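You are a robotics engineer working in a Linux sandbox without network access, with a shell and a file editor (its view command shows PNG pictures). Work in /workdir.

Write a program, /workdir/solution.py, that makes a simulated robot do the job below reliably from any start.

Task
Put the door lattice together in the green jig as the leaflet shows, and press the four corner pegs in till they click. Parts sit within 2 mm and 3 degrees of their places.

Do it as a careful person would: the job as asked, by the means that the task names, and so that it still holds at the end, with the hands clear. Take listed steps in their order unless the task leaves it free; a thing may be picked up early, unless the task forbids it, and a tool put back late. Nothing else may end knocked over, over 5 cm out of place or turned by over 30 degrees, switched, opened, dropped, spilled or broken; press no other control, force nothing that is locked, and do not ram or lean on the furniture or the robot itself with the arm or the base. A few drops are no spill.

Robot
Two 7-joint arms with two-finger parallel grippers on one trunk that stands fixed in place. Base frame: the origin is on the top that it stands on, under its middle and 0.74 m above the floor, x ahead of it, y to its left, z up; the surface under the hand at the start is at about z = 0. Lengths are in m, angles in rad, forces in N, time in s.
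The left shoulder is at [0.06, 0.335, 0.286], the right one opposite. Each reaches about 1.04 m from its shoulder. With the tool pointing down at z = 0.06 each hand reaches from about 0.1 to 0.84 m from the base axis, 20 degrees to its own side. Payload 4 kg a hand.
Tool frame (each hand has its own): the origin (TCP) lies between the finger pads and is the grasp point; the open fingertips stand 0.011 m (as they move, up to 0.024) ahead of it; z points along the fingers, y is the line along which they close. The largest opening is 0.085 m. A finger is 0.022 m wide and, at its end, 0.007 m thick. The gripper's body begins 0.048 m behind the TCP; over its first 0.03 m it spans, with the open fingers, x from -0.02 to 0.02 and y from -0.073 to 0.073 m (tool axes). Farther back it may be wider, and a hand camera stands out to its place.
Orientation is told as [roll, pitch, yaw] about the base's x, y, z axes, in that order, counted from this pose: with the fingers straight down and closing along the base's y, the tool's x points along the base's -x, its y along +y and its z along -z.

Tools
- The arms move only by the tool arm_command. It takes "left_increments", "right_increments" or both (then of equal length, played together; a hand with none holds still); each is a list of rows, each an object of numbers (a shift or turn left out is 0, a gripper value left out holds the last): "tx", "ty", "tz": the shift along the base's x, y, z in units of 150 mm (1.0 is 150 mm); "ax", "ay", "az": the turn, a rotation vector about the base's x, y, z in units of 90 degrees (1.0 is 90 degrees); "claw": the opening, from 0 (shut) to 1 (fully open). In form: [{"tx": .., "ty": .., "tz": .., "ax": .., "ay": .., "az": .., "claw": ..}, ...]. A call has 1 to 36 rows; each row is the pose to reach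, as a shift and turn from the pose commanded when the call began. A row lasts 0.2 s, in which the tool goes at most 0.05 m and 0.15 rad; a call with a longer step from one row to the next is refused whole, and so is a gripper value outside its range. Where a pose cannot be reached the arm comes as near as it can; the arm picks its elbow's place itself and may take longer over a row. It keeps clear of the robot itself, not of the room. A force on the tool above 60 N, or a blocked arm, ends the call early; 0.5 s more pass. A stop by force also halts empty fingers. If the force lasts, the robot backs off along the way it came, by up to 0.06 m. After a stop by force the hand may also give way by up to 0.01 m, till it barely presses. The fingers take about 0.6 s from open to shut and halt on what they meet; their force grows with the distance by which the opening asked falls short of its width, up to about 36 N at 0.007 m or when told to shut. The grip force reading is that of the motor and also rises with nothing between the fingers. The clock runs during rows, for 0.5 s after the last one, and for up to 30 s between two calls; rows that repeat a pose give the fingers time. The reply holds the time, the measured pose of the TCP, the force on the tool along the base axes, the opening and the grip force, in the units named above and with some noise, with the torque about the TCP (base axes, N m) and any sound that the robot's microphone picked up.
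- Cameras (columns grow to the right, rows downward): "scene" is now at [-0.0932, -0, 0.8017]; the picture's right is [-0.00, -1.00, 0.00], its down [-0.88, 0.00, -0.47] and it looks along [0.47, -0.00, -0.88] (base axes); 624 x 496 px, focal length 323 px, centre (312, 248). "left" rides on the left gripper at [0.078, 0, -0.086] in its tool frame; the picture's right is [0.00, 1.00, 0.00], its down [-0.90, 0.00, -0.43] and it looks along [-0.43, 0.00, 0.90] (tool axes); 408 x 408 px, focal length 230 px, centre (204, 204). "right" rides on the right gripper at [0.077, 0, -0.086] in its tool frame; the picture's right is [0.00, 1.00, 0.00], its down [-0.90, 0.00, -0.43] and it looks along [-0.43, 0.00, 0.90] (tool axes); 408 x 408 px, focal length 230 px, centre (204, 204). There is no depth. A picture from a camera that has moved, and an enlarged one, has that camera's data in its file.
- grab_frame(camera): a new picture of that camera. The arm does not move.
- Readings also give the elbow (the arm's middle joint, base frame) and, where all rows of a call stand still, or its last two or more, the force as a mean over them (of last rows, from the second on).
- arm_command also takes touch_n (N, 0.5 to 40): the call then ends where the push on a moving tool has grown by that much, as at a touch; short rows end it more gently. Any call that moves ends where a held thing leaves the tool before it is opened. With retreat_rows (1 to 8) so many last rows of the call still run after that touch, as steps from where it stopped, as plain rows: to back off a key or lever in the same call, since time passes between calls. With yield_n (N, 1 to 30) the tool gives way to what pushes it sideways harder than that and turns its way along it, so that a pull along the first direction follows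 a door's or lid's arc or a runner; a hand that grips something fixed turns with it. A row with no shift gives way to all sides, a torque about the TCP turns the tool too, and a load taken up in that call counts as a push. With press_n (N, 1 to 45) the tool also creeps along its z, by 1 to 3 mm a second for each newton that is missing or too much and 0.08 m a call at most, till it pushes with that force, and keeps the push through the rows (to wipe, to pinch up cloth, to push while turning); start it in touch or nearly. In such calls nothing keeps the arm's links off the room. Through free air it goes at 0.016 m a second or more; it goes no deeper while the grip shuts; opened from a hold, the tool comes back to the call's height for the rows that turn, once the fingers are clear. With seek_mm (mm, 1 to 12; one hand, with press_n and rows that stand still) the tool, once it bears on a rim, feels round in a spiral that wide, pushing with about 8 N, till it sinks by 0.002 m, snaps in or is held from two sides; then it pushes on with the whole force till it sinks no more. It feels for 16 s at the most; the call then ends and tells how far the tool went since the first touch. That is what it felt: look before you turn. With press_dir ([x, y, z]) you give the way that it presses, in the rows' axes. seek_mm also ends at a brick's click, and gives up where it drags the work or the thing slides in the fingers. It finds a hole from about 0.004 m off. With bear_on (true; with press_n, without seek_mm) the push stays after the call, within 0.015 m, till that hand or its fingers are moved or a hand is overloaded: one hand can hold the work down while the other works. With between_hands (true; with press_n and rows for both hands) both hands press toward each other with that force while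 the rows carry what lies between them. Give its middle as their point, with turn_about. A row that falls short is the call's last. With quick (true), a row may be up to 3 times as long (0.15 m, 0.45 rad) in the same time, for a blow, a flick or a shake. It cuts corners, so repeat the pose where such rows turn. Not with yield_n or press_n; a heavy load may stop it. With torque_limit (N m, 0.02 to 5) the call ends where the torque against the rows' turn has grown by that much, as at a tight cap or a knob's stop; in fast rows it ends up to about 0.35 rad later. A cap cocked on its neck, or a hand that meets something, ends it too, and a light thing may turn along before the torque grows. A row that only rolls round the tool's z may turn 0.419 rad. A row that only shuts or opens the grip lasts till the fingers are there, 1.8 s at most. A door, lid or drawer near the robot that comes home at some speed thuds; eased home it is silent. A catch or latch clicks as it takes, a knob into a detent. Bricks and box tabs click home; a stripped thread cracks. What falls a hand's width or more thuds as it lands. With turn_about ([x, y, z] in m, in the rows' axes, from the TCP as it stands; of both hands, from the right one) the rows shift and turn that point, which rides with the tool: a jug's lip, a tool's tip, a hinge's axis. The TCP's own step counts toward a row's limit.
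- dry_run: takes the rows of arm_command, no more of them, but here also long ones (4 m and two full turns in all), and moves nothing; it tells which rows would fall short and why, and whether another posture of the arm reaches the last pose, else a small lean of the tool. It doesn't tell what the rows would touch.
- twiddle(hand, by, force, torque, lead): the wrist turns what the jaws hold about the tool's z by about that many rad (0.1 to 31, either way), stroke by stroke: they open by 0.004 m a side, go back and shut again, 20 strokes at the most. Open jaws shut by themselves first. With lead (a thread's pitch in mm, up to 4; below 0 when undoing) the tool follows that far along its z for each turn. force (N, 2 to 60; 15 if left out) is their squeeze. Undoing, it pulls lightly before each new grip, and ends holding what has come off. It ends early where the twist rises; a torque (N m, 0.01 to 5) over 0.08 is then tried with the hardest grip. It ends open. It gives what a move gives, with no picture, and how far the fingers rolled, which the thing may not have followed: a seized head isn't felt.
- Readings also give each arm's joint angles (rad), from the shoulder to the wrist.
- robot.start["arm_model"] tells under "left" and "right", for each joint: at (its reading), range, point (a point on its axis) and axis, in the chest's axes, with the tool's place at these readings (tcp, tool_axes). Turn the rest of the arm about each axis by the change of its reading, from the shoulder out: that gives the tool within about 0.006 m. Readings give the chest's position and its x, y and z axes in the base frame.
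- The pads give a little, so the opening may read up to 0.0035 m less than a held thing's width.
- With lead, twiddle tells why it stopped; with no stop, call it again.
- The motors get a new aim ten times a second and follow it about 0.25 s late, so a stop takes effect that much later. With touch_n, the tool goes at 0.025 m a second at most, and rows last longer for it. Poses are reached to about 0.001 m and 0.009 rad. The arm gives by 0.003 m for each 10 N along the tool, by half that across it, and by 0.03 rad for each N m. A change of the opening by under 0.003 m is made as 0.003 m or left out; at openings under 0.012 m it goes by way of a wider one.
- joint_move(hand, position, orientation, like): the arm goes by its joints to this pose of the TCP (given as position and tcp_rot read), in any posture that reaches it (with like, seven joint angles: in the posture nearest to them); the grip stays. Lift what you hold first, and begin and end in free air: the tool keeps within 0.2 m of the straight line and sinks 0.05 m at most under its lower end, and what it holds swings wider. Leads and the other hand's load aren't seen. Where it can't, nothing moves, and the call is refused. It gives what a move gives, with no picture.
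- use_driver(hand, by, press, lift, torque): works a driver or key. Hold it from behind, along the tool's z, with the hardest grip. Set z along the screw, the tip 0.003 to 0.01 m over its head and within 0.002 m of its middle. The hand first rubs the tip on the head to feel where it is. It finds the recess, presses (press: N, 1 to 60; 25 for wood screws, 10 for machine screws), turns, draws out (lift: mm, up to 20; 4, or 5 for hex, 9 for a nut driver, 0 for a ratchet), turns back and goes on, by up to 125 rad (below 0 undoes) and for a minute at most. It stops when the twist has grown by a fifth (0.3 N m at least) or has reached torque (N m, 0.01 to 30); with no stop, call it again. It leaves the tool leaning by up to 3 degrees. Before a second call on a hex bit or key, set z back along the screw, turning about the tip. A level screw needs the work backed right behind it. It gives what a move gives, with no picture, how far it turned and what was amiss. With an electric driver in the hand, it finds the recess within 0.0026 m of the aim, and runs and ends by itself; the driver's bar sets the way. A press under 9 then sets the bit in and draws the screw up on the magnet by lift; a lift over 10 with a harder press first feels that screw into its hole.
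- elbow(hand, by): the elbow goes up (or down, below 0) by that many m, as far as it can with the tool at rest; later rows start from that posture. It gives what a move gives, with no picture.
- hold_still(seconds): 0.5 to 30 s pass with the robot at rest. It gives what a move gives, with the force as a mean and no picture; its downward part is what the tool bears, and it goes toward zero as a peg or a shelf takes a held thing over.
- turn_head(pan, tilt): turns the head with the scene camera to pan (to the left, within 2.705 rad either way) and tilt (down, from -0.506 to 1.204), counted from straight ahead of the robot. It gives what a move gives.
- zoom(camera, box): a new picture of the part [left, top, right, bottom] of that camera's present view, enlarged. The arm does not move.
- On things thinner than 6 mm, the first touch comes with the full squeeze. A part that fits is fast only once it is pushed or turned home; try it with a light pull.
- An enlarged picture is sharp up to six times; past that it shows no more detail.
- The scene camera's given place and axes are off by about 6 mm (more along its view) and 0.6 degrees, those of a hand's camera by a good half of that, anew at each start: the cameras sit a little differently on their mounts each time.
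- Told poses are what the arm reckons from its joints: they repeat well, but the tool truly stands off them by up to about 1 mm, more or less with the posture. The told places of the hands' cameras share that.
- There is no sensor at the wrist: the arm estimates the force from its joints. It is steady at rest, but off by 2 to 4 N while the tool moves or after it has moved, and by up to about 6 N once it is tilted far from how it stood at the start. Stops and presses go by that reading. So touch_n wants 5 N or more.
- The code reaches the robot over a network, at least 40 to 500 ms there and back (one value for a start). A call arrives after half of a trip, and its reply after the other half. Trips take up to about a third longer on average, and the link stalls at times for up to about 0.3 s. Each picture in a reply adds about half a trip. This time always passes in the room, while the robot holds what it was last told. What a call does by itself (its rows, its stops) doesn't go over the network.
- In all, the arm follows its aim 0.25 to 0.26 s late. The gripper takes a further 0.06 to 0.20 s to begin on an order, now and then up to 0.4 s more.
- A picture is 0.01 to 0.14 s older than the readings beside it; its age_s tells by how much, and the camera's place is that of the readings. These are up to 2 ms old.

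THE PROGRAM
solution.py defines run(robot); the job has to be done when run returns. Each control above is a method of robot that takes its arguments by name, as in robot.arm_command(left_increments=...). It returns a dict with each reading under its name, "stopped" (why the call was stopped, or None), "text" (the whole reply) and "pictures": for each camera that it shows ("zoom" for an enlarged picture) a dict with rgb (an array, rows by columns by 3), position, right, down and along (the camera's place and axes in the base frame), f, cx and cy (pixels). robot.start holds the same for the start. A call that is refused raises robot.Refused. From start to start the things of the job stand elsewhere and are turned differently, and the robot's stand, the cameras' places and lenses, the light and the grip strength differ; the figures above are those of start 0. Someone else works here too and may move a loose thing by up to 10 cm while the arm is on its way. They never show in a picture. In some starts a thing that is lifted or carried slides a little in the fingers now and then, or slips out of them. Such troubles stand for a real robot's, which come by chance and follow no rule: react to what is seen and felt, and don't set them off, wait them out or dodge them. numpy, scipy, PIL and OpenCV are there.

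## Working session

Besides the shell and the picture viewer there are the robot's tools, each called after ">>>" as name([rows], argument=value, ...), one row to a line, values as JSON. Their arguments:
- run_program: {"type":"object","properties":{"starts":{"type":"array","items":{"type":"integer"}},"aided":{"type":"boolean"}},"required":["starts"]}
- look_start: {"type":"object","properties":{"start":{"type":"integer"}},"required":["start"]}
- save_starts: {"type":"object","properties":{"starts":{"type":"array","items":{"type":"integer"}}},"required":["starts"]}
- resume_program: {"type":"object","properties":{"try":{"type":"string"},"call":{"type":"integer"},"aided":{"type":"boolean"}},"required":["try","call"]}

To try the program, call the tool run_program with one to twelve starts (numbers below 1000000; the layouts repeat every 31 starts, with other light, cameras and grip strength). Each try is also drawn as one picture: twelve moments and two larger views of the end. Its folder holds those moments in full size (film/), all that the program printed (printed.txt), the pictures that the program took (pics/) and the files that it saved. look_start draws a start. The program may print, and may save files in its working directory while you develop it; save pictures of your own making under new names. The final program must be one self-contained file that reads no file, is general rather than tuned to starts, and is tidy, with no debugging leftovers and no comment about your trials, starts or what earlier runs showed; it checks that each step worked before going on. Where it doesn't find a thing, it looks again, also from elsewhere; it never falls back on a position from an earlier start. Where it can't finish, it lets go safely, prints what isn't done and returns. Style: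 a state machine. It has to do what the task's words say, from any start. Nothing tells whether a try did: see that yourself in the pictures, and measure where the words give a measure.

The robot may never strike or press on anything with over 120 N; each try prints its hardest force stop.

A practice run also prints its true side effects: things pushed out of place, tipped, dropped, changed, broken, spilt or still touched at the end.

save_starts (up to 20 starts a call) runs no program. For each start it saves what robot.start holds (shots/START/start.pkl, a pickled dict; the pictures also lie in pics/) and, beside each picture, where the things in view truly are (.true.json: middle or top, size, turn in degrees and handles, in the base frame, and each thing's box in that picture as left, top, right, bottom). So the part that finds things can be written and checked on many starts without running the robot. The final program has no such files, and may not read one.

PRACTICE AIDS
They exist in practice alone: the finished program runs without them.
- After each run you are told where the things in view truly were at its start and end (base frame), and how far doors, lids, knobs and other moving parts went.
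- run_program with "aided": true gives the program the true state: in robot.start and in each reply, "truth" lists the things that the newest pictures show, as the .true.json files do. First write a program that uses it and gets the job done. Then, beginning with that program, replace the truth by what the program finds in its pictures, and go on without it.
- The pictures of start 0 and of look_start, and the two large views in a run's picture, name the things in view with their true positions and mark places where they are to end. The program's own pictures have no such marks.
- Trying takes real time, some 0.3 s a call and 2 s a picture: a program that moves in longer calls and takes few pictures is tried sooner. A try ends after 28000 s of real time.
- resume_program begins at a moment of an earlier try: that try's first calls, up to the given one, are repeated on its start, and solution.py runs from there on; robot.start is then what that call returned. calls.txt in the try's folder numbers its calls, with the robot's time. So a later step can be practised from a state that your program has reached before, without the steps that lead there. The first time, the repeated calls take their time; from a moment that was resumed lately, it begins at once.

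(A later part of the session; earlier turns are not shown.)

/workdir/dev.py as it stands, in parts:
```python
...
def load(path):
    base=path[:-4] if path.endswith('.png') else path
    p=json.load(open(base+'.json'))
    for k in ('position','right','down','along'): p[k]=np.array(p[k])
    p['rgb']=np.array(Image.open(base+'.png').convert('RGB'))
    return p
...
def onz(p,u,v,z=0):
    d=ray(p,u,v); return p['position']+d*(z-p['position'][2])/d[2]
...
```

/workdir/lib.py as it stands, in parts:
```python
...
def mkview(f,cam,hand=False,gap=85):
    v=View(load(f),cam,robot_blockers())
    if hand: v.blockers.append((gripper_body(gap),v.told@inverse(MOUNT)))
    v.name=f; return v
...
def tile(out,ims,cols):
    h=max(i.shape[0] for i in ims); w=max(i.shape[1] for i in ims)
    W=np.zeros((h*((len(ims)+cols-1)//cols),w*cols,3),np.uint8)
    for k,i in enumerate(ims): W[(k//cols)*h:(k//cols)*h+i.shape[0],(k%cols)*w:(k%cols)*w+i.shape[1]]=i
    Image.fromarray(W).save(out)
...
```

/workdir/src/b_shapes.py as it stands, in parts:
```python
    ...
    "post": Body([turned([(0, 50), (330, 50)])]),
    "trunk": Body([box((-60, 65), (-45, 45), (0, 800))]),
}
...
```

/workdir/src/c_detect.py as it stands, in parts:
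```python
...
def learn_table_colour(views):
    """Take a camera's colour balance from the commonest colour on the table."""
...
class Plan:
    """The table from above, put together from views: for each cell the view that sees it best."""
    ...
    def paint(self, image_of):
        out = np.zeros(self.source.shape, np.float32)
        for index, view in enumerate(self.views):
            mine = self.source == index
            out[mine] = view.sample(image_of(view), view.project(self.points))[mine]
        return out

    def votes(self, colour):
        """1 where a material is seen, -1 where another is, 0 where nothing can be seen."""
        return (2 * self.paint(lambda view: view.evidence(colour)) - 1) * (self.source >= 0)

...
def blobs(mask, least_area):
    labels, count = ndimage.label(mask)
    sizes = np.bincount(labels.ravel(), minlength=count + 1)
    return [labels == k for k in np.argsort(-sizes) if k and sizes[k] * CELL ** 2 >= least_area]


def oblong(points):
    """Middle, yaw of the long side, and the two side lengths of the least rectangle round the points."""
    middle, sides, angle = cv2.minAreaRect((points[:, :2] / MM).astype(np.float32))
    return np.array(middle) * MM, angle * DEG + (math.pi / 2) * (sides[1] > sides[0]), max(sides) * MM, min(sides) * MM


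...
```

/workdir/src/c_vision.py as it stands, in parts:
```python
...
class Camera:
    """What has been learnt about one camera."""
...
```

```bash
cd /workdir && cat src/d_arm.py src/c_rig.py src/x_collect.py lib.py t1.py
```

```text
# ---------------------------------------------------------------- arms

TOOL_DOWN = np.diag([-1.0, 1.0, -1.0])
FULL_GAP = 85.3 * MM
UPPER_ARM, FOREARM, WRIST_TO_TCP = 0.4208, 0.3144, 0.3095


def stance(xyz, yaw, tilt=0.0, roll=0.0):
    """A tool pose. The camera is on the side behind the yaw; a tilt above 0 raises it over the fingers."""
    T = pose(xyz)
    T[:3, :3] = Rotation.from_euler("xyz", [roll, tilt, yaw]).as_matrix() @ TOOL_DOWN
    return T


def angles_of(tool):
    """Yaw, tilt and roll of a tool pose."""
    return Rotation.from_matrix(tool[:3, :3] @ TOOL_DOWN).as_euler("xyz")[::-1]


def eased(count):
    t = np.arange(1, count + 1) / count
    return 0.5 * t + 0.25 * (1 - np.cos(math.pi * t))


def straight(start, goal, step, turn_step=0.11):
    """Poses on the straight way from start to goal, starting and ending gently."""
    shift, turn = goal[:3, 3] - start[:3, 3], turn_of(goal @ inverse(start))
    count = int(max(np.linalg.norm(shift) / step, np.linalg.norm(turn) / turn_step)) + 1
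    out = []
    for t in eased(count):
        T = pose(turn=turn * t) @ start
        T[:3, 3] = start[:3, 3] + shift * t
        out.append(T)
    return out


class Arm:
    """One arm: where it can reach, and its moves."""

    def __init__(self, rig, name):
        self.rig, self.name = rig, name
        self.side = 1 if name == "left" else -1
        first = rig.robot.start["arm_model"][name]["point"][0]
        self.shoulder = np.array(rig.readings["chest position"]) + [first[0], first[1], 0]

    def read(self, what):
        return self.rig.readings[f"{self.name}_{what}"]

    @property
    def tool(self):
        roll, tilt, yaw = self.read("tcp_rot")
        return stance(self.read("position"), yaw, tilt, roll)

    @property
    def gap(self):
        return self.read("finger_gap")

    def posture(self, tool):
        """With the elbow up: the wrist's distance from the shoulder, and the last three joints' angles."""
        along = tool[:3, 2]
        to_wrist = tool[:3, 3] - WRIST_TO_TCP * along - self.shoulder
        span = np.linalg.norm(to_wrist)
        normal = unit(np.cross(UP, to_wrist))
        cos = np.clip((span ** 2 + FOREARM ** 2 - UPPER_ARM ** 2) / (2 * span * FOREARM), -1, 1)
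        forearm = (cos * to_wrist + math.sqrt(1 - cos ** 2) * np.cross(normal, to_wrist)) / span
        hinge = unit(np.cross(forearm, along))
        swing = math.atan2(np.cross(normal, hinge) @ forearm, normal @ hinge)
        twist = math.atan2(np.cross(-hinge, tool[:3, 1]) @ along, -hinge @ tool[:3, 1])
        return span, swing, math.acos(np.clip(forearm @ along, -1, 1)), twist

    def joints(self, tool):
        """The seven joint angles for a pose, with the elbow up."""
        span, swing, bend, twist = self.posture(tool)
        x, y, z = tool[:3, 3] - WRIST_TO_TCP * tool[:3, 2] - self.shoulder
        lift = math.acos(np.clip((span ** 2 + UPPER_ARM ** 2 - FOREARM ** 2) / (2 * span * UPPER_ARM), -1, 1))
        fold = math.acos(np.clip((span ** 2 - UPPER_ARM ** 2 - FOREARM ** 2) / (2 * UPPER_ARM * FOREARM), -1, 1))
        return [-self.side * math.atan2(y, x), math.atan2(math.hypot(x, y), z) - lift, 0.0, fold,
                self.side * swing, bend, self.side * twist]

    def repose(self, goal):
        """Go to a pose in free air by the joints, ending with the elbow up."""
        return self.rig.call("joint_move", hand=self.name, position=[float(v) for v in goal[:3, 3]],
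                             orientation=[float(v) for v in angles_of(goal)[::-1]],
                             like=self.joints(goal))["stopped"]

    def strain(self, tool):
        """0 for an easy pose; it grows toward the joints' limits and is inf beyond them."""
        span, swing, bend, twist = self.posture(tool)
        spare = min((span - 0.255) / 0.05, (0.715 - span) / 0.06, (bend - 0.2) / 0.3, (1.95 - bend) / 0.3,
                    (2.0 - abs(swing)) / 0.8, (2.75 - abs(twist)) / 0.6)
        return math.inf if spare < 0 else max(0.0, 1 - spare) ** 2

    def swing(self, start, goal, step):
        """Poses from start to goal on an arc round the shoulder, turning the way that the wrist allows."""
        def polar(T):
            x, y, z = T[:3, 3] - [*self.shoulder[:2], 0]
            return np.array([math.hypot(x, y), math.atan2(y, x), z, *angles_of(T)])

        def between(a, b):
            length = max(np.linalg.norm([b[0] - a[0], (b[1] - a[1]) * max(a[0], b[0]), b[2] - a[2]]) / step,
                         np.abs(b[3:] - a[3:]).sum() / 0.11)
            return [stance((self.shoulder[0] + r * math.cos(az), self.shoulder[1] + r * math.sin(az), z), *turns)
                    for r, az, z, *turns in a + np.outer(eased(int(length) + 1), b - a)]

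        def jump(poses):
            twists = [self.posture(T)[3] for T in [start] + poses]
            return np.abs(np.diff(twists)).max()

        a, b = polar(start), polar(goal)
        b[3] = a[3] + wrap(b[3] - a[3])
        short_way = between(a, b)
        if jump(short_way) < 2.5:
            return short_way
        b[3] -= math.copysign(2 * math.pi, b[3] - a[3])
        return min(short_way, between(a, b), key=jump)

    def route(self, goal, height, step=0.035, start=None):
        """Poses that rise to the height, cross over and come down on the goal."""
        start = self.tool if start is None else start
        over_start, over_goal = (shifted(T, UP * max(0.0, height - T[2, 3])) for T in (start, goal))
        poses = straight(start, over_start, step) if over_start[2, 3] > start[2, 3] + MM else []
        poses += self.swing(over_start, over_goal, step)
        return poses + (straight(over_goal, goal, step) if over_goal[2, 3] > goal[2, 3] + MM else [])

    def play(self, poses, gap=None, **options):
        """Move through the poses. Returns why the move was stopped, or None."""
        base = self.tool
        while poses:
            rows = []
            for T in poses[:36]:
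                turn = turn_of(T @ inverse(base))
                if np.linalg.norm(turn) > 2.9:
                    break
                values = [*(T[:3, 3] - base[:3, 3]) / 0.15, *turn / (math.pi / 2)]
                rows.append(dict(zip(("tx", "ty", "tz", "ax", "ay", "az"), map(float, values))))
                if gap is not None:
                    rows[-1]["claw"] = float(np.clip(gap / FULL_GAP, 0, 1))
            stopped = self.rig.call("arm_command", **{f"{self.name}_increments": rows}, **options)["stopped"]
            if stopped:
                return stopped
            base, poses = poses[len(rows) - 1], poses[len(rows):]
        return None

    def line(self, goal, step=0.02, gap=None, **options):
        return self.play(straight(self.tool, goal, step), gap, **options)

    def grip(self, gap):
        return self.play([self.tool] * 2, gap)

    def miss(self, goal):
        """How far the tool is from a pose, counting a turn as the shift that it makes at a bar's end."""
        tool = self.tool
        return max(np.linalg.norm(goal[:3, 3] - tool[:3, 3]), 0.1 * np.linalg.norm(turn_of(goal @ inverse(tool))))

    def settle(self, goal, within=0.25 * MM):
        for _ in range(3):
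            if self.miss(goal) <= within:
                break
            self.play(straight(self.tool, goal, 0.01) + [goal])
class Rig:
    def __init__(self, robot):
        self.robot = robot
        self.readings = dict(robot.start)
    def call(self, control, **arguments):
        reply = getattr(self.robot, control)(**arguments)
        self.readings.update(reply)
        return reply
def run(robot):
    rig=Rig(robot); L,R=Arm(rig,'left'),Arm(rig,'right')
    def go(a,T,h=0.2):
        s=a.play(a.route(T,h,0.038)+[T]); print(a.name,np.round(T[:3,3],3),'miss %.4f'%a.miss(T),s,a.read('joint angles'),np.round(a.joints(T),2))
    park=lambda a: stance((0.10,a.side*0.66,0.26),a.side*180*DEG)
    for a in (L,R): print(a.repose(park(a)),a.read('joint angles'),np.round(a.joints(park(a)),2))
    rig.call('turn_head',pan=0.0,tilt=1.086)
    p=robot.grab_frame(camera='scene')['pictures']['scene']
    def pj(X):
        d=np.array(X)-p['position']; z=d@p['along']; return np.stack([p['cx']+p['f']*(d@p['right'])/z,p['cy']+p['f']*(d@p['down'])/z],-1)
    for x0,x1 in ((0.0,0.34),(0.28,0.66)):
        for y0,y1 in ((0.22,0.68),(-0.24,0.24),(-0.68,-0.22)):
            uv=pj([(x,y,0) for x in(x0,x1) for y in(y0,y1)])
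            robot.zoom(camera='scene',box=[float(v) for v in (*np.maximum(uv.min(0),0),*np.minimum(uv.max(0),[624,496]))])
    rgb=p['rgb'].astype(int); m=(rgb[...,1]>rgb[...,0]*1.2)&(rgb[...,1]>rgb[...,2])
    n,lab,st,cen=cv2.connectedComponentsWithStats(m.astype(np.uint8)); u,v=cen[1+st[1:,4].argmax()]
    d=p['along']+p['right']*(u-p['cx'])/p['f']+p['down']*(v-p['cy'])/p['f']; J=p['position']+d*(0.012-p['position'][2])/d[2]; print('jig',J)
    for a in (L,R):
        s=a.side
        for yaw,tilt,z,back in ((60,0,0.22,0.0),(150,20,0.2,0.03),(240,0,0.22,0),(100,0,0.12,-0.02)):
            y=s*yaw*DEG-s*0.7
            go(a,stance((J[0]+back*math.cos(y),J[1]+back*math.sin(y),z),y,tilt*DEG)); robot.grab_frame(camera=a.name)
        for x,y,yaw,z in ((0.34,0.33,180,0.17),(0.36,0.45,90,0.2),(0.36,0.25,170,0.3)):
            go(a,stance((x,s*y,z),s*yaw*DEG,15*DEG)); robot.grab_frame(camera=a.name)
        robot.zoom(camera=a.name,box=[0,0,204,204]); robot.zoom(camera=a.name,box=[204,0,408,204])
        go(a,park(a))
import glob,time
for f in ('a_geom','b_shapes','c_vision','c_detect','d_arm'): exec(compile(open(f'/workdir/src/{f}.py').read(),f,'exec'))
from dev import load
from PIL import Image
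np.set_printoptions(precision=2,suppress=True,linewidth=170)
MOUNT=pose((0.078,0,-0.086)); MOUNT[:3,:3]=np.array([[0,1,0],[-0.9024,0,-0.4309],[-0.4309,0,0.9024]]).T
def robot_blockers():
    return [(SHAPES['post'],flat(0.06,s*0.33)) for s in(1,-1)]+[(SHAPES['trunk'],np.eye(4))]
def mkview(f,cam,hand=False,gap=85):
    v=View(load(f),cam,robot_blockers())
    if hand: v.blockers.append((gripper_body(gap),v.told@inverse(MOUNT)))
    v.name=f; return v
COL=dict(rail=(255,0,0),stile=(255,160,0),dark=(255,0,255),pale=(0,255,255),peg=(0,255,0),block=(80,80,255))
def overlay(v,things,S=1.0,others=None):
    im=(255*np.clip(v.rgb*1.5/255,0,1)**0.85).astype(np.uint8); im=cv2.resize(im,None,fx=S,fy=S,interpolation=cv2.INTER_CUBIC)
    for t in things:
        if t.body.colour is None: continue
        o=Outline(v,t.body,inverse(v.eye)@t.pose,[u for u in things if u is not t],MM)
        for u in o.uv: cv2.circle(im,(int((u[0]*S-.5)*16),int((u[1]*S-.5)*16)),12,COL.get(t.kind,(255,255,255)),-1,cv2.LINE_AA,4)
    return im
def tile(out,ims,cols):
    h=max(i.shape[0] for i in ims); w=max(i.shape[1] for i in ims)
    W=np.zeros((h*((len(ims)+cols-1)//cols),w*cols,3),np.uint8)
    for k,i in enumerate(ims): W[(k//cols)*h:(k//cols)*h+i.shape[0],(k%cols)*w:(k%cols)*w+i.shape[1]]=i
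    Image.fromarray(W).save(out)
def desc(t):
    z=t.pose[2,2]; st='U' if z>.7 else 'D' if z<-.7 else 'S'
    return f"{t.kind}{st}({t.middle[0]*1000:.0f},{t.middle[1]*1000:.0f} q{t.quality:.2f})"
from lib import *
import sys
for s in sys.argv[1:]:
    F=sorted(glob.glob(f'runs/00[78]_start{s}/pics/*.png')); t0=time.time()
    cs,cl,cr=Camera(),Camera(),Camera()
    S=[mkview(f,cs) for f in F[4:10]]; L=[mkview(f,cl,1) for f in F[10:19]]; R=[mkview(f,cr,1) for f in F[19:28]]
    for V in (S,L,R): learn_table_colour(V[:6])
    J=find_jig(S); print(s,'jig',J[:3,3]*1000,heading(J))
    if s!='6':
      for V in (L,R):
        J1,r=calibrate(V[:4],J); print('  ',J1[:3,3]*1000,'%.4f'%heading(J1),r.values[:6]*1000,r.doubt*1000,'%.2f'%r.support,r.count)
      J=J1
    _,r=calibrate(S,J,hold_jig=True); print('   scene',r.values[:6]*1000,'%.2f'%r.support)
    lf=find_leaflet(S,J); known=jig_things(J)+[lf]; print('   leaflet',lf.middle,heading(lf.pose),'t',time.time()-t0)
    T=find_loose(S,known); print('  ',len(T),*map(desc,T),'t',time.time()-t0)
    tile(f'pics/det{s}.png',[overlay(v,T+known) for v in S[3:]+S[:3]],3)
    for v in L[4:7]+R[4:7]:
        U=find_loose([v],known); print('     hand',*[desc(u)+('%.1f'%(1000*min(np.linalg.norm(u.middle-t.middle) for t in T))) for u in U])
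```

```bash
cd /workdir && ls runs/007_start1/pics | head -60 | tr '\n' ' '; cat dev.py
```

```text
000_left.json 000_left.png 000_right.json 000_right.png 000_scene.json 000_scene.png 006_scene.json 006_scene.png 007_zoom.json 007_zoom.png 008_zoom.json 008_zoom.png 009_zoom.json 009_zoom.png 010_zoom.json 010_zoom.png 011_zoom.json 011_zoom.png 012_zoom.json 012_zoom.png 015_left.json 015_left.png 017_left.json 017_left.png 020_left.json 020_left.png 023_left.json 023_left.png 026_left.json 026_left.png 028_left.json 028_left.png 031_left.json 031_left.png 032_zoom.json 032_zoom.png 033_zoom.json 033_zoom.png 037_right.json 037_right.png 039_right.json 039_right.png 042_right.json 042_right.png 045_right.json 045_right.png 048_right.json 048_right.png 050_right.json 050_right.png 053_right.json 053_right.png 054_zoom.json 054_zoom.png 055_zoom.json 055_zoom.png import numpy as np, json, cv2
from PIL import Image
def load(path):
    base=path[:-4] if path.endswith('.png') else path
    p=json.load(open(base+'.json'))
    for k in ('position','right','down','along'): p[k]=np.array(p[k])
    p['rgb']=np.array(Image.open(base+'.png').convert('RGB'))
    return p
def ray(p,u,v):
    return p['along']+p['right']*(u-p['cx'])/p['f']+p['down']*(v-p['cy'])/p['f']
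def onz(p,u,v,z=0):
    d=ray(p,u,v); return p['position']+d*(z-p['position'][2])/d[2]
def proj(p,X):
    d=np.asarray(X)-p['position']; z=d@p['along']
    return np.stack([p['cx']+p['f']*(d@p['right'])/z,p['cy']+p['f']*(d@p['down'])/z],-1)
def show(out, paths, cols=2, scale=2, gain=1.6, grid=True):
    ims=[]
    for q in paths:
        im=(load(q)['rgb'] if isinstance(q,str) else q).astype(np.float32)
        im=255*np.clip(im*gain/255,0,1)**0.8
        im=cv2.resize(im,None,fx=scale,fy=scale,interpolation=cv2.INTER_CUBIC).clip(0,255).astype(np.uint8)
        if grid:
            for k in range(0,max(im.shape)//int(scale),50):
                cv2.line(im,(int(k*scale),0),(int(k*scale),8),(255,255,0),1); cv2.putText(im,str(k),(int(k*scale)+2,20),0,0.4,(255,255,0))
                cv2.line(im,(0,int(k*scale)),(8,int(k*scale)),(255,255,0),1); cv2.putText(im,str(k),(10,int(k*scale)+4),0,0.4,(255,255,0))
        ims.append(im)
    h=max(i.shape[0] for i in ims); w=max(i.shape[1] for i in ims)
    W=np.zeros((h*((len(ims)+cols-1)//cols),w*cols,3),np.uint8)
    for k,i in enumerate(ims): W[(k//cols)*h:(k//cols)*h+i.shape[0],(k%cols)*w:(k%cols)*w+i.shape[1]]=i
    Image.fromarray(W).save(out)
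def rect(p,cx,cy,z,hx,hy,res=0.00025,yaw=0):
    a=np.arange(-hx,hx,res); b=np.arange(-hy,hy,res)
    A,B=np.meshgrid(a,b)
    X=np.stack([cx+A*np.cos(yaw)+B*np.sin(yaw),cy+A*np.sin(yaw)-B*np.cos(yaw),A*0+z],-1)
    uv=(proj(p,X)-0.5).astype(np.float32)
    im=cv2.remap(p['rgb'],uv[...,0],uv[...,1],cv2.INTER_CUBIC)
    im=(255*np.clip(im*1.6/255,0,1)**0.8).astype(np.uint8)
    for k in range(int(-hx*100),int(hx*100)+1):
        u=int(round((k/100+hx)/res)); cv2.line(im,(u,0),(u,6),(255,255,0),1)
        if k%2==0: cv2.putText(im,str(k*10),(u-8,18),0,0.35,(255,255,0))
    for k in range(int(-hy*100),int(hy*100)+1):
        u=int(round((hy-k/100)/res)); cv2.line(im,(0,u),(6,u),(255,255,0),1)
        if k%2==0: cv2.putText(im,str(k*10),(8,u+3),0,0.35,(255,255,0))
    return im
def vstack(out,ims):
    w=max(i.shape[1] for i in ims)
    Image.fromarray(np.vstack([np.pad(i,((0,3),(0,w-i.shape[1]),(0,0))) for i in ims])).save(out)
```

View /workdir/start0/pics/000_scene.png

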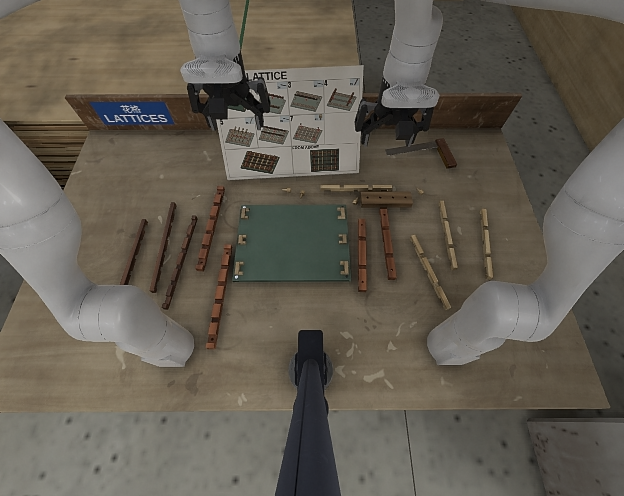

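```bash
cd /workdir && python3 -c "
from dev import *
p=load('start0/pics/000_scene.png')
for uv in [(298,330),(324,330),(290,372),(332,372),(275,495),(338,495)]:
  print(uv,[np.round(onz(p,*uv,z),3) for z in (0,0.1,0.3,0.6)])
"
sed -i 's|"trunk": Body(\[box((-60, 65), (-45, 45), (0, 800))\]),|"trunk": Body([box((-45, 60), (-38, 38), (0, 330)), box((-25, 25), (-22, 22), (330, 640))]),|' src/b_shapes.py && python3 t1.py 1 5
```

```text
(298, 330) [array([0.1  , 0.035, 0.   ]), array([0.076, 0.03 , 0.1  ]), array([0.028, 0.022, 0.3  ]), array([-0.045,  0.009,  0.6  ])]
(324, 330) [array([ 0.1 , -0.03,  0.  ]), array([ 0.076, -0.026,  0.1  ]), array([ 0.028, -0.019,  0.3  ]), array([-0.045, -0.008,  0.6  ])]
(290, 372) [array([0.002, 0.051, 0.   ]), array([-0.01 ,  0.045,  0.1  ]), array([-0.033,  0.032,  0.3  ]), array([-0.069,  0.013,  0.6  ])]
(332, 372) [array([ 0.002, -0.047,  0.   ]), array([-0.01 , -0.041,  0.1  ]), array([-0.033, -0.029,  0.3  ]), array([-0.069, -0.012,  0.6  ])]
(275, 495) [array([-0.229,  0.074,  0.   ]), array([-0.212,  0.065,  0.1  ]), array([-0.178,  0.046,  0.3  ]), array([-0.127,  0.019,  0.6  ])]
(338, 495) [array([-0.229, -0.052,  0.   ]), array([-0.212, -0.045,  0.1  ]), array([-0.178, -0.032,  0.3  ]), array([-0.127, -0.013,  0.6  ])]Traceback (most recent call last):
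  File "/workdir/t1.py", line 8, in <module>
    J=find_jig(S); print(s,'jig',J[:3,3]*1000,heading(J))
                                 ~^^^^^^
TypeError: 'NoneType' object is not subscriptable
```

```bash
cd /workdir && sed -i 's|"trunk": Body(\[box((-45, 60), (-38, 38), (0, 330)), box((-25, 25), (-22, 22), (330, 640))\]),|"trunk": Body([box((-50, 50), (-50, 50), (0, 20)), box((-35, 35), (-26, 26), (20, 320))]),|' src/b_shapes.py && cat > t0.py <<'E'
from lib import *
F=sorted(glob.glob(f'runs/007_start1/pics/*.png'))
cs=Camera(); S=[mkview(f,cs) for f in F[4:10]]
learn_table_colour(S); print(cs.table_colour)
plan=Plan(S,0.012,[])
g=plan.votes('green')
ims=[np.dstack([plan.paint(lambda v:v.rgb[...,k].copy()) for k in range(3)]).clip(0,255).astype(np.uint8)[::-1,::-1],np.dstack([(g+1)*127]*3).astype(np.uint8)[::-1,::-1]]
tile('pics/a.png',ims,1)
for b in blobs(ndimage.binary_opening(g>0,iterations=3),0.002): print(oblong(plan.points[b]))
E
python3 t0.py
```

```text
[77.63 69.36 59.13]
(array([ 0.35, -0.01]), 1.5707963267948966, 0.315, 0.2475)
```

View /workdir/pics/a.png

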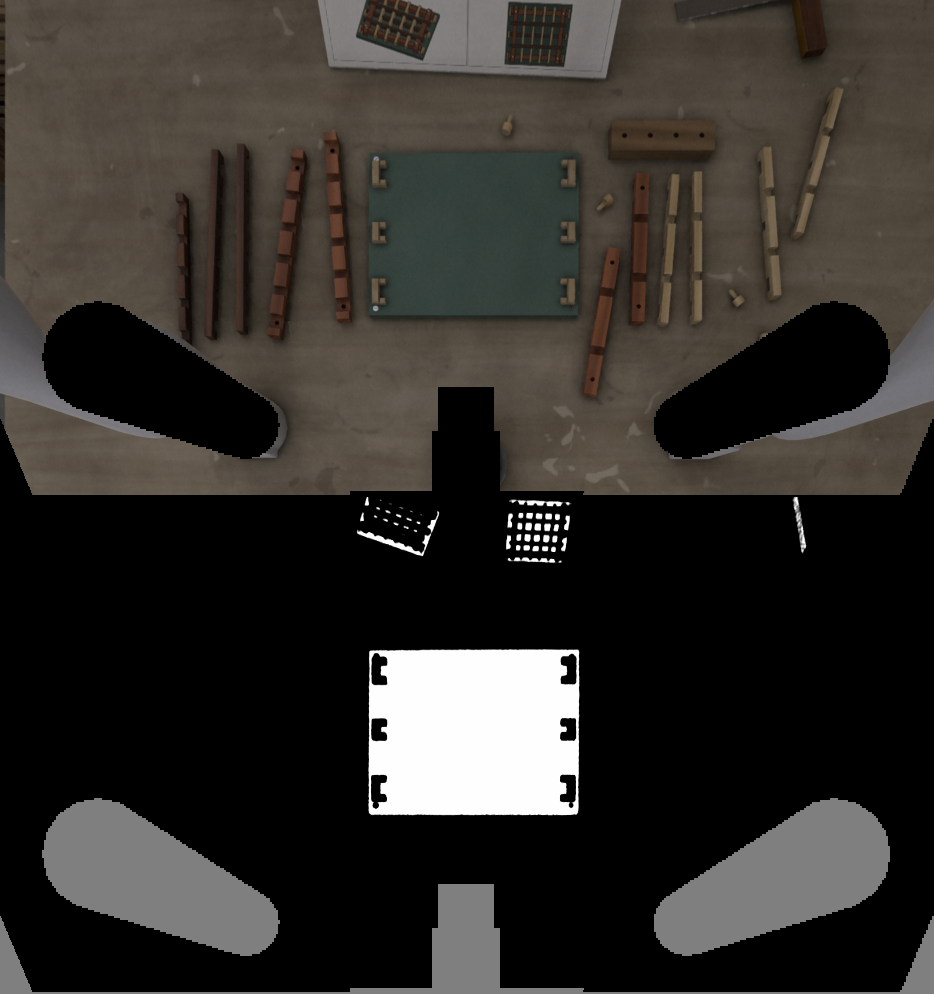

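```bash
cd /workdir && python3 t1.py 1 5
```

```text
1 jig [347. -10.   0.] 1.5707963267948966
   [350.2   -0.22   0.34] 1.5701 [ 0.67 -5.31 -0.85 -4.55  6.93  1.28] [0.51 0.42 0.36 1.09 1.93 3.36 0.11 0.1  0.39 3.74] 0.90 836
   [349.97  -1.22  -0.12] 1.5771 [ 0.47 -2.42  7.46 -2.13  4.12 -5.38] [0.51 0.45 0.35 1.22 1.96 3.28 0.08 0.09 0.38 3.65] 0.89 836
   scene [  3.54  -4.29  -2.39  -3.83 -13.68  -4.57] 0.94
   leaflet [0.6  0.01 0.  ] -0.04060636181457956 t 1.5434374809265137
   17 blockU(491,-281 q1.00) railU(333,281 q1.00) railU(358,204 q0.93) stileU(328,-250 q0.96) stileU(218,-195 q0.81) darkD(331,392 q0.98) darkD(340,349 q0.98) darkU(266,437 q0.99) railD(764,-493 q0.56) paleU(326,-294 q0.97) paleU(331,-336 q1.00) paleU(368,-445 q0.98) paleU(458,-514 q0.98) pegS(400,-199 q0.97) pegS(257,-398 q1.00) pegS(516,-51 q1.00) pegS(198,-448 q0.61) t 6.099174499511719
     hand railU(335,282 q0.85)2.7 railU(360,205 q0.95)2.1 darkD(334,393 q0.92)3.2 darkD(343,350 q0.80)3.2 darkU(269,439 q1.00)3.9
     hand railU(334,282 q0.97)1.5 darkU(342,350 q0.79)2.0 darkU(268,438 q0.93)2.7 darkD(334,394 q0.96)2.9
     hand railU(335,282 q0.97)2.4 railU(360,205 q0.99)2.0 darkD(334,394 q0.99)3.4 darkD(342,350 q0.97)2.7 darkU(270,439 q1.00)3.9
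     hand blockU(489,-280 q0.94)2.3 stileU(325,-249 q0.66)2.4 paleU(324,-293 q0.86)2.5 paleU(328,-334 q1.00)2.6 paleU(456,-513 q0.97)2.9 paleU(365,-444 q0.98)2.6 pegS(398,-199 q0.81)2.1 pegS(255,-397 q0.84)2.7
     hand blockU(489,-279 q0.87)2.2 stileU(325,-248 q0.92)3.2 paleU(323,-292 q0.84)3.6 paleU(365,-444 q0.96)3.1 paleU(456,-512 q0.80)3.2 pegS(255,-396 q0.78)3.3 pegS(190,-440 q0.75)11.3
     hand blockU(491,-280 q0.77)0.2 stileU(213,-194 q0.97)5.3 stileU(326,-250 q1.00)1.5 stileS(730,-485 q0.60)34.4 paleU(329,-336 q0.77)2.1 paleU(324,-294 q1.00)2.1 paleU(366,-445 q0.95)1.7 paleU(456,-514 q0.92)2.4 pegS(398,-200 q1.00)1.7 pegS(514,-51 q0.87)1.7
5 jig [346.22  62.75   0.  ] 1.5707963267948966
   [350.6   49.67   0.37] 1.5812 [-2.15 -0.67 -2.66  0.01  1.15 -9.63] [0.53 0.45 0.35 1.2  1.93 3.28 0.08 0.1  0.38 3.62] 0.90 830
   [349.75  49.93   0.03] 1.5745 [ 1.71 -1.05 -3.43 -1.88 -0.36 -1.73] [0.5  0.43 0.35 1.11 1.94 3.38 0.12 0.1  0.38 3.75] 0.91 826
   scene [ 4.94 -3.39  0.52 -1.7   8.76 -5.89] 0.98
   leaflet [0.59 0.1  0.  ] 0.05639015475240848 t 1.4313304424285889
   17 blockU(490,-230 q0.95) railU(314,311 q1.00) railU(313,246 q0.97) stileU(330,-199 q0.99) darkD(357,474 q0.99) darkD(376,403 q1.00) stileU(227,-131 q1.00) darkU(351,363 q1.00) stileD(733,-443 q0.86) paleU(416,-431 q0.98) paleU(294,-256 q0.98) paleU(227,-295 q0.98) paleU(281,-449 q0.98) pegS(536,5 q0.88) pegS(520,145 q0.97) pegS(556,-310 q0.91) pegS(462,-117 q1.00) t 5.7113587856292725
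     hand railU(315,245 q0.99)2.8 railU(317,310 q0.97)2.9 darkD(378,403 q0.98)2.0 darkD(358,474 q0.99)1.4 darkU(353,362 q0.94)2.6 pegS(524,146 q1.00)3.6
     hand railU(316,245 q0.99)3.3 railU(317,310 q0.94)2.7 darkD(358,474 q1.00)1.9 darkU(354,362 q0.98)3.1 darkD(378,403 q0.98)2.4
     hand railU(315,310 q0.84)1.4 railU(314,245 q1.00)2.0 darkU(352,362 q0.97)1.2 darkD(356,473 q1.00)0.7 darkD(376,402 q0.98)0.4 pegS(522,146 q0.94)2.3
     hand stileU(329,-199 q0.97)1.1 stileU(226,-130 q0.97)1.6 paleU(223,-294 q0.97)3.8 paleU(415,-430 q0.93)1.4 paleU(292,-255 q0.73)1.9 paleU(280,-450 q0.70)1.8 pegS(462,-115 q0.93)1.3 pegS(505,-299 q0.76)52.3 pegS(477,-273 q0.64)45.2 pegS(479,-293 q0.71)64.2
     hand paleU(293,-256 q0.94)1.4 paleU(225,-294 q0.91)2.2 paleU(415,-430 q0.84)1.2 paleU(280,-450 q0.56)2.0 pegS(557,-312 q0.71)1.5 pegS(511,-246 q0.83)26.3
     hand blockU(490,-230 q0.77)0.3 stileU(329,-199 q0.99)0.9 stileU(225,-132 q0.70)1.4 stileU(733,-453 q0.68)10.2 paleU(293,-256 q1.00)1.3 paleU(222,-295 q0.97)4.4 paleU(415,-433 q1.00)2.5 paleU(280,-448 q0.78)1.4 pegD(556,-317 q0.69)7.5 pegS(461,-116 q1.00)0.8
```

```bash
cd /workdir && df -h /workdir | tail -1; (python3 t1.py 2 3 4 > o1.txt 2>&1 &  python3 t1.py 6 7 8 > o2.txt 2>&1; wait); cat o1.txt o2.txt | cut -c1-520
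```

```text
/dev/vda        252G  1.6G   80G   2% /
2 jig [356.55  55.25   0.  ] 1.5707963267948966
   [350.77  49.49   0.52] 1.5692 [ 1.32  0.31 -3.24 -4.28  7.1  -0.53] [0.47 0.47 0.37 1.25 1.65 3.   0.11 0.22 0.39 3.31] 0.89 759
   [349.16  50.54  -0.39] 1.5732 [-2.58  1.17 -1.2   0.21  1.48  1.56] [0.44 0.43 0.38 1.13 1.67 3.12 0.16 0.23 0.41 3.43] 0.88 739
   scene [ 5.69  1.03 -4.24 -7.94 -0.82 -7.59] 0.98
   leaflet [0.59 0.05 0.  ] 0.002948971630042891 t 1.9560346603393555
   17 blockU(489,-229 q0.97) railU(429,271 q0.94) stileU(325,-216 q0.99) railU(274,510 q0.99) stileU(295,-146 q0.85) darkD(349,405 q1.00) darkD(312,443 q0.98) darkU(353,359 q1.00) railD(761,-439 q0.78) paleU(362,-374 q0.98) paleU(286,-314 q0.99) paleU(297,-264 q0.93) paleU(302,-512 q0.99) pegS(436,-299 q1.00) pegS(505,53 q1.00) pegS(357,-438 q1.00) pegS(519,-361 q1.00) t 10.088487148284912
     hand railU(431,270 q0.95)2.7 railU(278,511 q0.94)3.7 darkD(352,405 q0.99)3.4 darkU(357,360 q0.87)3.4 darkD(315,443 q1.00)3.5
     hand railU(431,270 q0.97)2.7 railU(277,510 q0.88)2.3 darkD(315,443 q0.76)3.0 darkU(356,359 q0.89)3.0 darkU(351,405 q0.99)2.3
     hand railU(432,270 q0.99)3.1 railU(278,511 q0.97)3.6 darkD(352,405 q1.00)3.1 darkU(356,359 q0.97)2.8 darkD(315,443 q1.00)3.4 pegS(508,52 q0.80)3.3
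     hand stileU(294,-145 q0.97)1.0 stileU(324,-216 q0.94)1.0 paleU(297,-263 q0.77)1.0 paleU(285,-313 q1.00)2.0 paleU(301,-511 q0.97)1.6 paleU(361,-373 q0.93)1.0 pegS(435,-299 q0.71)1.5 pegS(356,-436 q0.68)1.5 pegS(518,-360 q0.92)1.3
     hand paleU(296,-262 q0.96)1.9 paleU(285,-312 q0.81)1.9 paleU(361,-372 q0.96)2.0 paleU(301,-510 q0.99)2.2 pegS(435,-298 q0.77)2.0 pegS(517,-360 q0.96)2.2 pegS(356,-436 q0.96)1.8
     hand blockU(489,-229 q0.72)0.1 stileU(325,-216 q0.99)0.3 stileU(294,-145 q0.86)1.0 railD(760,-448 q0.77)8.5 paleU(297,-264 q1.00)0.4 paleU(361,-374 q0.76)0.5 paleU(286,-313 q0.95)0.7 paleU(301,-511 q1.00)1.1 pegS(436,-299 q1.00)0.0 pegS(505,52 q1.00)1.0 pegS(519,-362 q0.94)0.6 pegS(356,-437 q0.88)0.8
3 jig [336.62  52.25   0.  ] 1.5707963267948966
   [350.07  50.16   0.33] 1.5703 [-0.85  3.2  -0.27  4.98 -2.83  1.57] [0.48 0.44 0.35 1.18 1.83 3.17 0.08 0.11 0.38 3.51] 0.92 825
   [349.42  49.51   0.23] 1.5621 [-0.2   4.05  6.81 -4.69 -5.73  5.98] [0.47 0.42 0.34 1.13 1.85 3.17 0.09 0.11 0.37 3.51] 0.90 816
   scene [-2.3  -0.97  3.33  7.99  6.13 15.44] 0.99
   leaflet [0.57 0.1  0.  ] -2.0715518422099145e-15 t 1.4286577701568604
   16 blockU(486,-232 q0.98) railU(361,318 q1.00) railU(352,266 q0.99) darkD(364,494 q1.00) stileU(322,-206 q0.98) stileU(321,-155 q0.98) darkD(408,387 q1.00) darkU(320,353 q0.98) railD(755,-444 q0.79) paleU(260,-288 q0.99) paleU(285,-252 q0.93) paleU(390,-346 q0.99) paleU(218,-506 q0.97) pegS(542,-387 q0.90) pegS(555,-290 q1.00) pegS(502,-112 q0.91) t 9.07574987411499
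     hand railU(351,266 q0.88)1.1 railU(359,318 q0.98)1.4 darkD(361,494 q1.00)3.3 darkD(406,387 q0.87)2.8 darkU(318,353 q0.90)1.9
     hand railU(350,266 q0.98)1.7 railU(358,318 q0.90)2.4 darkU(317,353 q0.93)2.4 darkD(361,494 q0.99)3.3 darkD(406,387 q1.00)2.2
     hand railU(359,319 q0.80)1.7 railU(351,267 q0.99)1.2 darkD(361,494 q1.00)3.1 darkD(406,388 q0.98)2.2 darkU(318,353 q0.90)1.9
     hand stileU(325,-154 q0.99)3.9 stileU(326,-205 q0.99)3.9 paleU(289,-252 q0.84)3.7 paleU(263,-287 q0.71)2.9 paleU(394,-345 q1.00)3.8 paleU(291,-544 q0.75)81.8
     hand paleU(264,-287 q0.94)4.1 paleU(289,-251 q0.98)4.4 paleU(395,-345 q0.77)4.2 paleU(222,-505 q0.97)3.9 pegS(559,-290 q0.78)4.5 pegS(546,-386 q0.92)3.7
     hand blockU(489,-231 q0.85)3.3 stileU(323,-153 q0.71)3.0 stileU(325,-204 q1.00)3.1 darkS(759,-462 q0.58)19.1 paleU(287,-251 q1.00)2.4 paleU(261,-287 q1.00)1.4 paleU(393,-344 q0.74)2.9 paleU(222,-501 q0.87)6.6 pegS(557,-289 q0.69)2.6 pegS(544,-385 q1.00)2.9 pegS(506,-108 q0.62)4.9
4 jig [346.84  40.25   0.  ] 1.5707963267948966
   [350.59  49.85   0.22] 1.5680 [ 0.51 -0.03  2.41 -1.79  0.38  0.37] [0.52 0.44 0.35 1.16 1.98 3.27 0.09 0.09 0.38 3.63] 0.93 838
   [349.78  50.71  -0.05] 1.5727 [-1.21 -1.68 -2.85 -0.29 -5.24 -3.28] [0.54 0.44 0.35 1.16 1.99 3.3  0.08 0.09 0.38 3.66] 0.91 857
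   scene [-3.96  1.68 -2.54  1.92 -6.83 -1.67] 0.98
   leaflet [0.59 0.04 0.  ] -0.08475502985188553 t 1.5567312240600586
   17 blockU(490,-229 q0.99) railU(392,323 q1.00) railU(377,265 q0.95) stileU(519,57 q1.00) stileU(333,-201 q0.99) darkD(375,416 q1.00) darkU(379,366 q1.00) darkD(304,462 q0.98) stileS(732,-443 q0.77) paleU(325,-297 q0.98) paleU(300,-257 q0.96) paleU(211,-405 q0.97) paleU(324,-333 q0.98) pegS(298,-149 q0.90) pegS(260,-449 q0.93) pegS(435,-122 q0.87) pegS(158,-145 q0.97) t 9.116664409637451
     hand railU(379,264 q0.94)2.2 railU(395,322 q1.00)2.7 darkD(377,415 q0.99)2.3 darkU(382,365 q0.88)2.8 darkD(307,461 q0.98)2.7 stileU(526,57 q0.87)6.6
     hand railU(377,263 q0.98)1.6 railU(394,321 q0.89)2.2 darkD(306,461 q0.99)1.7 darkU(380,364 q0.96)1.7 darkU(375,414 q0.97)1.5
     hand railU(394,322 q0.82)2.0 railU(379,264 q0.99)1.7 stileU(520,56 q0.84)1.3 darkU(381,366 q1.00)2.0 darkD(377,416 q0.98)2.3 darkD(307,462 q1.00)2.7
     hand blockU(489,-230 q0.88)0.6 stileU(332,-201 q0.96)0.6 paleU(299,-257 q0.70)0.9 paleU(325,-296 q0.98)0.8 paleU(210,-404 q0.87)1.1 paleU(324,-332 q1.00)0.7 pegS(298,-150 q0.96)0.3 pegS(434,-122 q1.00)0.5
     hand paleU(325,-296 q0.85)0.8 paleU(323,-332 q0.67)1.1 paleU(299,-257 q0.95)1.1 paleU(209,-404 q1.00)2.2 pegS(260,-448 q0.65)0.8
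     hand blockU(490,-230 q0.69)0.7 stileU(333,-201 q1.00)0.2 stileU(519,56 q0.91)1.0 railU(762,-452 q0.69)30.7 paleU(325,-298 q1.00)0.7 paleU(300,-257 q1.00)0.5 paleU(324,-333 q0.75)0.6 paleU(208,-405 q0.80)3.0 pegS(298,-151 q0.93)1.2 pegS(434,-123 q1.00)0.6
6 jig [338.8   38.75   0.  ] 1.5707963267948966
   scene [  7.05  12.16 -14.15  11.02  -7.17   5.1 ] 0.97
   leaflet [0.56 0.15 0.  ] -0.03503651912613154 t 1.7041223049163818
   17 blockU(478,-241 q0.98) railU(327,298 q1.00) railU(370,239 q0.97) darkD(416,473 q1.00) stileU(320,-223 q0.99) stileU(237,-155 q0.94) darkD(339,391 q1.00) darkU(358,357 q0.99) railD(749,-451 q0.76) paleU(329,-268 q0.99) paleU(317,-322 q1.00) paleU(260,-388 q0.99) paleU(260,-459 q0.99) pegS(459,-434 q0.69) pegS(574,-152 q0.97) pegS(507,89 q1.00) pegS(497,-111 q1.00) t 10.178395509719849
     hand railU(381,246 q0.95)13.6 railU(339,305 q0.98)13.4 darkD(427,480 q0.97)13.3 darkD(350,398 q0.89)13.2 darkU(370,364 q0.83)13.3
     hand railU(377,250 q0.98)13.5 railU(334,309 q0.93)13.3 darkD(423,484 q0.96)13.6 darkD(346,402 q1.00)13.9 darkU(366,368 q0.95)13.6
     hand railU(337,306 q0.87)12.8 railU(381,246 q0.99)13.3 darkD(426,480 q1.00)12.8 darkD(349,398 q0.91)12.6 darkU(369,364 q0.97)12.9 pegS(518,97 q1.00)13.5
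     hand blockU(491,-233 q0.64)15.6 stileU(332,-214 q0.88)15.4 stileU(249,-147 q0.94)14.9 paleU(341,-258 q0.71)16.2 paleU(273,-377 q0.96)17.0 paleU(329,-311 q0.98)16.7 paleU(272,-448 q0.98)17.2 pegS(472,-422 q0.61)17.3
     hand paleU(341,-255 q0.95)18.2 paleU(329,-309 q0.78)18.4 paleU(271,-445 q0.96)18.2 paleU(273,-374 q1.00)18.6 pegS(472,-419 q0.89)19.6
     hand blockU(492,-232 q0.74)17.2 stileU(334,-213 q1.00)17.1 stileU(248,-145 q0.85)15.9 paleU(331,-312 q0.99)17.3 paleU(343,-258 q1.00)17.5 paleU(275,-377 q0.88)17.7 paleU(273,-448 q0.97)18.0 pegS(589,-143 q0.87)17.2 pegS(511,-102 q0.69)17.2
7 jig [363.59  66.91   0.  ] 1.5569083411842968
   [350.05  49.97   0.11] 1.5677 [-0.74 -0.9   0.51  4.34 -4.07 -1.27] [0.53 0.43 0.35 1.17 1.96 3.38 0.09 0.11 0.37 3.72] 0.87 844
   [350.6   50.98   0.06] 1.5657 [-0.17 -2.03  1.99 -0.39 -2.88  8.13] [0.51 0.41 0.35 1.11 1.99 3.42 0.12 0.11 0.38 3.78] 0.91 810
   scene [ -3.24   5.66  -6.62  -7.75  20.73 -10.04] 0.97
   leaflet [0.58 0.04 0.  ] -0.08906476882374294 t 1.700221061706543
   17 blockU(488,-230 q0.96) railU(422,320 q0.98) railU(377,252 q0.97) darkD(447,479 q0.98) stileU(295,-203 q0.97) stileU(294,-153 q0.85) darkD(352,403 q1.00) darkU(331,368 q0.99) stileS(729,-445 q0.75) paleU(322,-248 q0.97) paleU(251,-462 q0.98) paleU(234,-363 q1.00) paleU(325,-292 q0.97) pegS(423,-390 q0.84) pegS(376,-393 q0.72) pegS(467,-404 q0.83) pegS(457,-124 q0.97) t 8.807056188583374
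     hand railU(376,251 q0.91)1.5 railU(421,319 q1.00)1.8 darkD(445,478 q0.98)1.9 darkD(351,403 q0.83)1.8 darkU(330,367 q0.85)1.7
     hand railU(375,250 q0.98)2.4 railU(421,318 q0.87)1.9 darkD(445,478 q0.95)2.7 darkU(329,367 q0.91)2.7 darkD(350,402 q1.00)2.6
     hand railU(422,319 q0.90)1.0 railU(376,251 q0.99)1.3 darkD(446,478 q0.98)1.7 darkD(351,403 q0.94)1.4 darkU(330,367 q0.97)1.6
     hand blockU(491,-230 q0.88)3.1 stileU(295,-153 q0.96)1.9 stileU(297,-203 q0.97)2.2 paleU(324,-248 q0.84)1.6 paleU(327,-292 q0.96)2.2 paleU(236,-363 q0.96)2.4 paleU(253,-461 q0.98)1.4 pegS(459,-124 q1.00)2.1 pegS(469,-404 q0.86)2.3 pegS(378,-393 q0.79)2.1 pegS(425,-390 q0.96)2.3
     hand paleU(325,-248 q0.96)2.2 paleU(327,-292 q0.92)2.3 paleU(254,-462 q0.95)2.2 paleU(236,-363 q0.78)2.0 pegS(379,-393 q1.00)2.7 pegS(470,-403 q1.00)2.9 pegS(425,-390 q0.85)2.4
     hand blockU(491,-230 q0.70)2.6 stileU(295,-152 q0.64)1.7 stileU(296,-202 q0.99)1.8 railS(761,-458 q0.64)34.6 paleU(324,-248 q1.00)1.8 paleU(236,-362 q0.68)2.2 paleU(327,-292 q0.97)1.9 pegS(330,-469 q0.88)78.6 pegD(376,-397 q0.80)5.1 pegS(469,-402 q1.00)2.5 pegS(426,-389 q0.93)2.5 pegD(457,-128 q0.81)5.6
8 jig [340.25  52.25   0.  ] 1.5707963267948966
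   [349.43  50.16   0.17] 1.5693 [ 0.8   0.77 -7.61  1.18 -1.78  2.54] [0.5  0.46 0.36 1.2  1.87 3.27 0.08 0.11 0.38 3.6 ] 0.94 840
   [349.34  49.7   -0.24] 1.5726 [-0.79 -3.36 -3.78 -2.36 -0.51  1.1 ] [0.49 0.43 0.35 1.12 1.85 3.33 0.09 0.1  0.38 3.67] 0.92 839
   scene [-1.63 -1.06  4.76  5.3   4.59 -7.46] 0.98
   leaflet [0.61 0.08 0.  ] -0.004584129891249797 t 1.6717238426208496
   18 blockU(489,-230 q0.96) railU(299,335 q1.00) railU(378,245 q1.00) stileU(280,-216 q1.00) darkD(450,395 q0.99) darkD(337,448 q0.99) stileU(278,-141 q0.86) darkU(292,547 q0.99) stileD(731,-444 q0.79) paleU(385,-344 q0.99) paleU(322,-254 q0.96) paleU(270,-288 q0.99) paleU(286,-394 q0.97) pegS(682,-441 q0.64) pegS(551,-110 q0.90) pegS(532,-405 q0.96) pegS(555,-284 q0.90) pegS(325,-445 q0.93) t 9.344973087310791
     hand railU(378,245 q0.94)0.8 railU(300,335 q0.99)1.1 darkD(451,395 q1.00)0.9 darkD(338,448 q0.98)1.3 railS(311,558 q0.56)21.1
     hand railU(378,245 q0.99)0.4 railU(299,336 q0.90)0.4 darkD(338,448 q0.90)1.2 darkD(451,396 q1.00)1.2 darkU(294,547 q1.00)1.2
     hand railU(300,336 q0.95)1.3 railU(378,246 q0.99)1.1 darkD(451,396 q1.00)1.7 darkU(346,570 q0.69)58.3 darkD(338,449 q1.00)1.7
     hand blockU(489,-230 q0.83)0.1 stileU(277,-140 q0.97)1.2 stileU(280,-215 q0.93)0.9 paleU(322,-253 q0.81)0.8 paleU(384,-344 q1.00)0.7 paleU(269,-287 q0.87)1.5 paleU(285,-393 q0.92)1.1 pegS(532,-405 q0.85)0.5 pegS(325,-445 q0.82)1.0
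     hand stileU(280,-216 q0.61)0.8 paleU(321,-253 q0.95)1.3 paleU(384,-343 q0.64)0.9 paleU(268,-287 q0.89)1.5 paleU(285,-393 q1.00)1.3 pegS(532,-405 q0.92)0.3 pegS(324,-444 q0.93)1.5
     hand blockU(489,-230 q0.74)0.1 stileU(279,-215 q1.00)1.4 stileU(276,-140 q0.70)1.9 stileU(730,-455 q0.58)11.0 paleU(384,-344 q0.84)0.8 paleU(285,-394 q0.91)1.0 paleU(267,-287 q1.00)2.7 paleU(321,-253 q1.00)1.3 pegS(552,-107 q0.81)2.8 pegS(532,-405 q0.80)1.0 pegS(555,-286 q0.93)1.8
```

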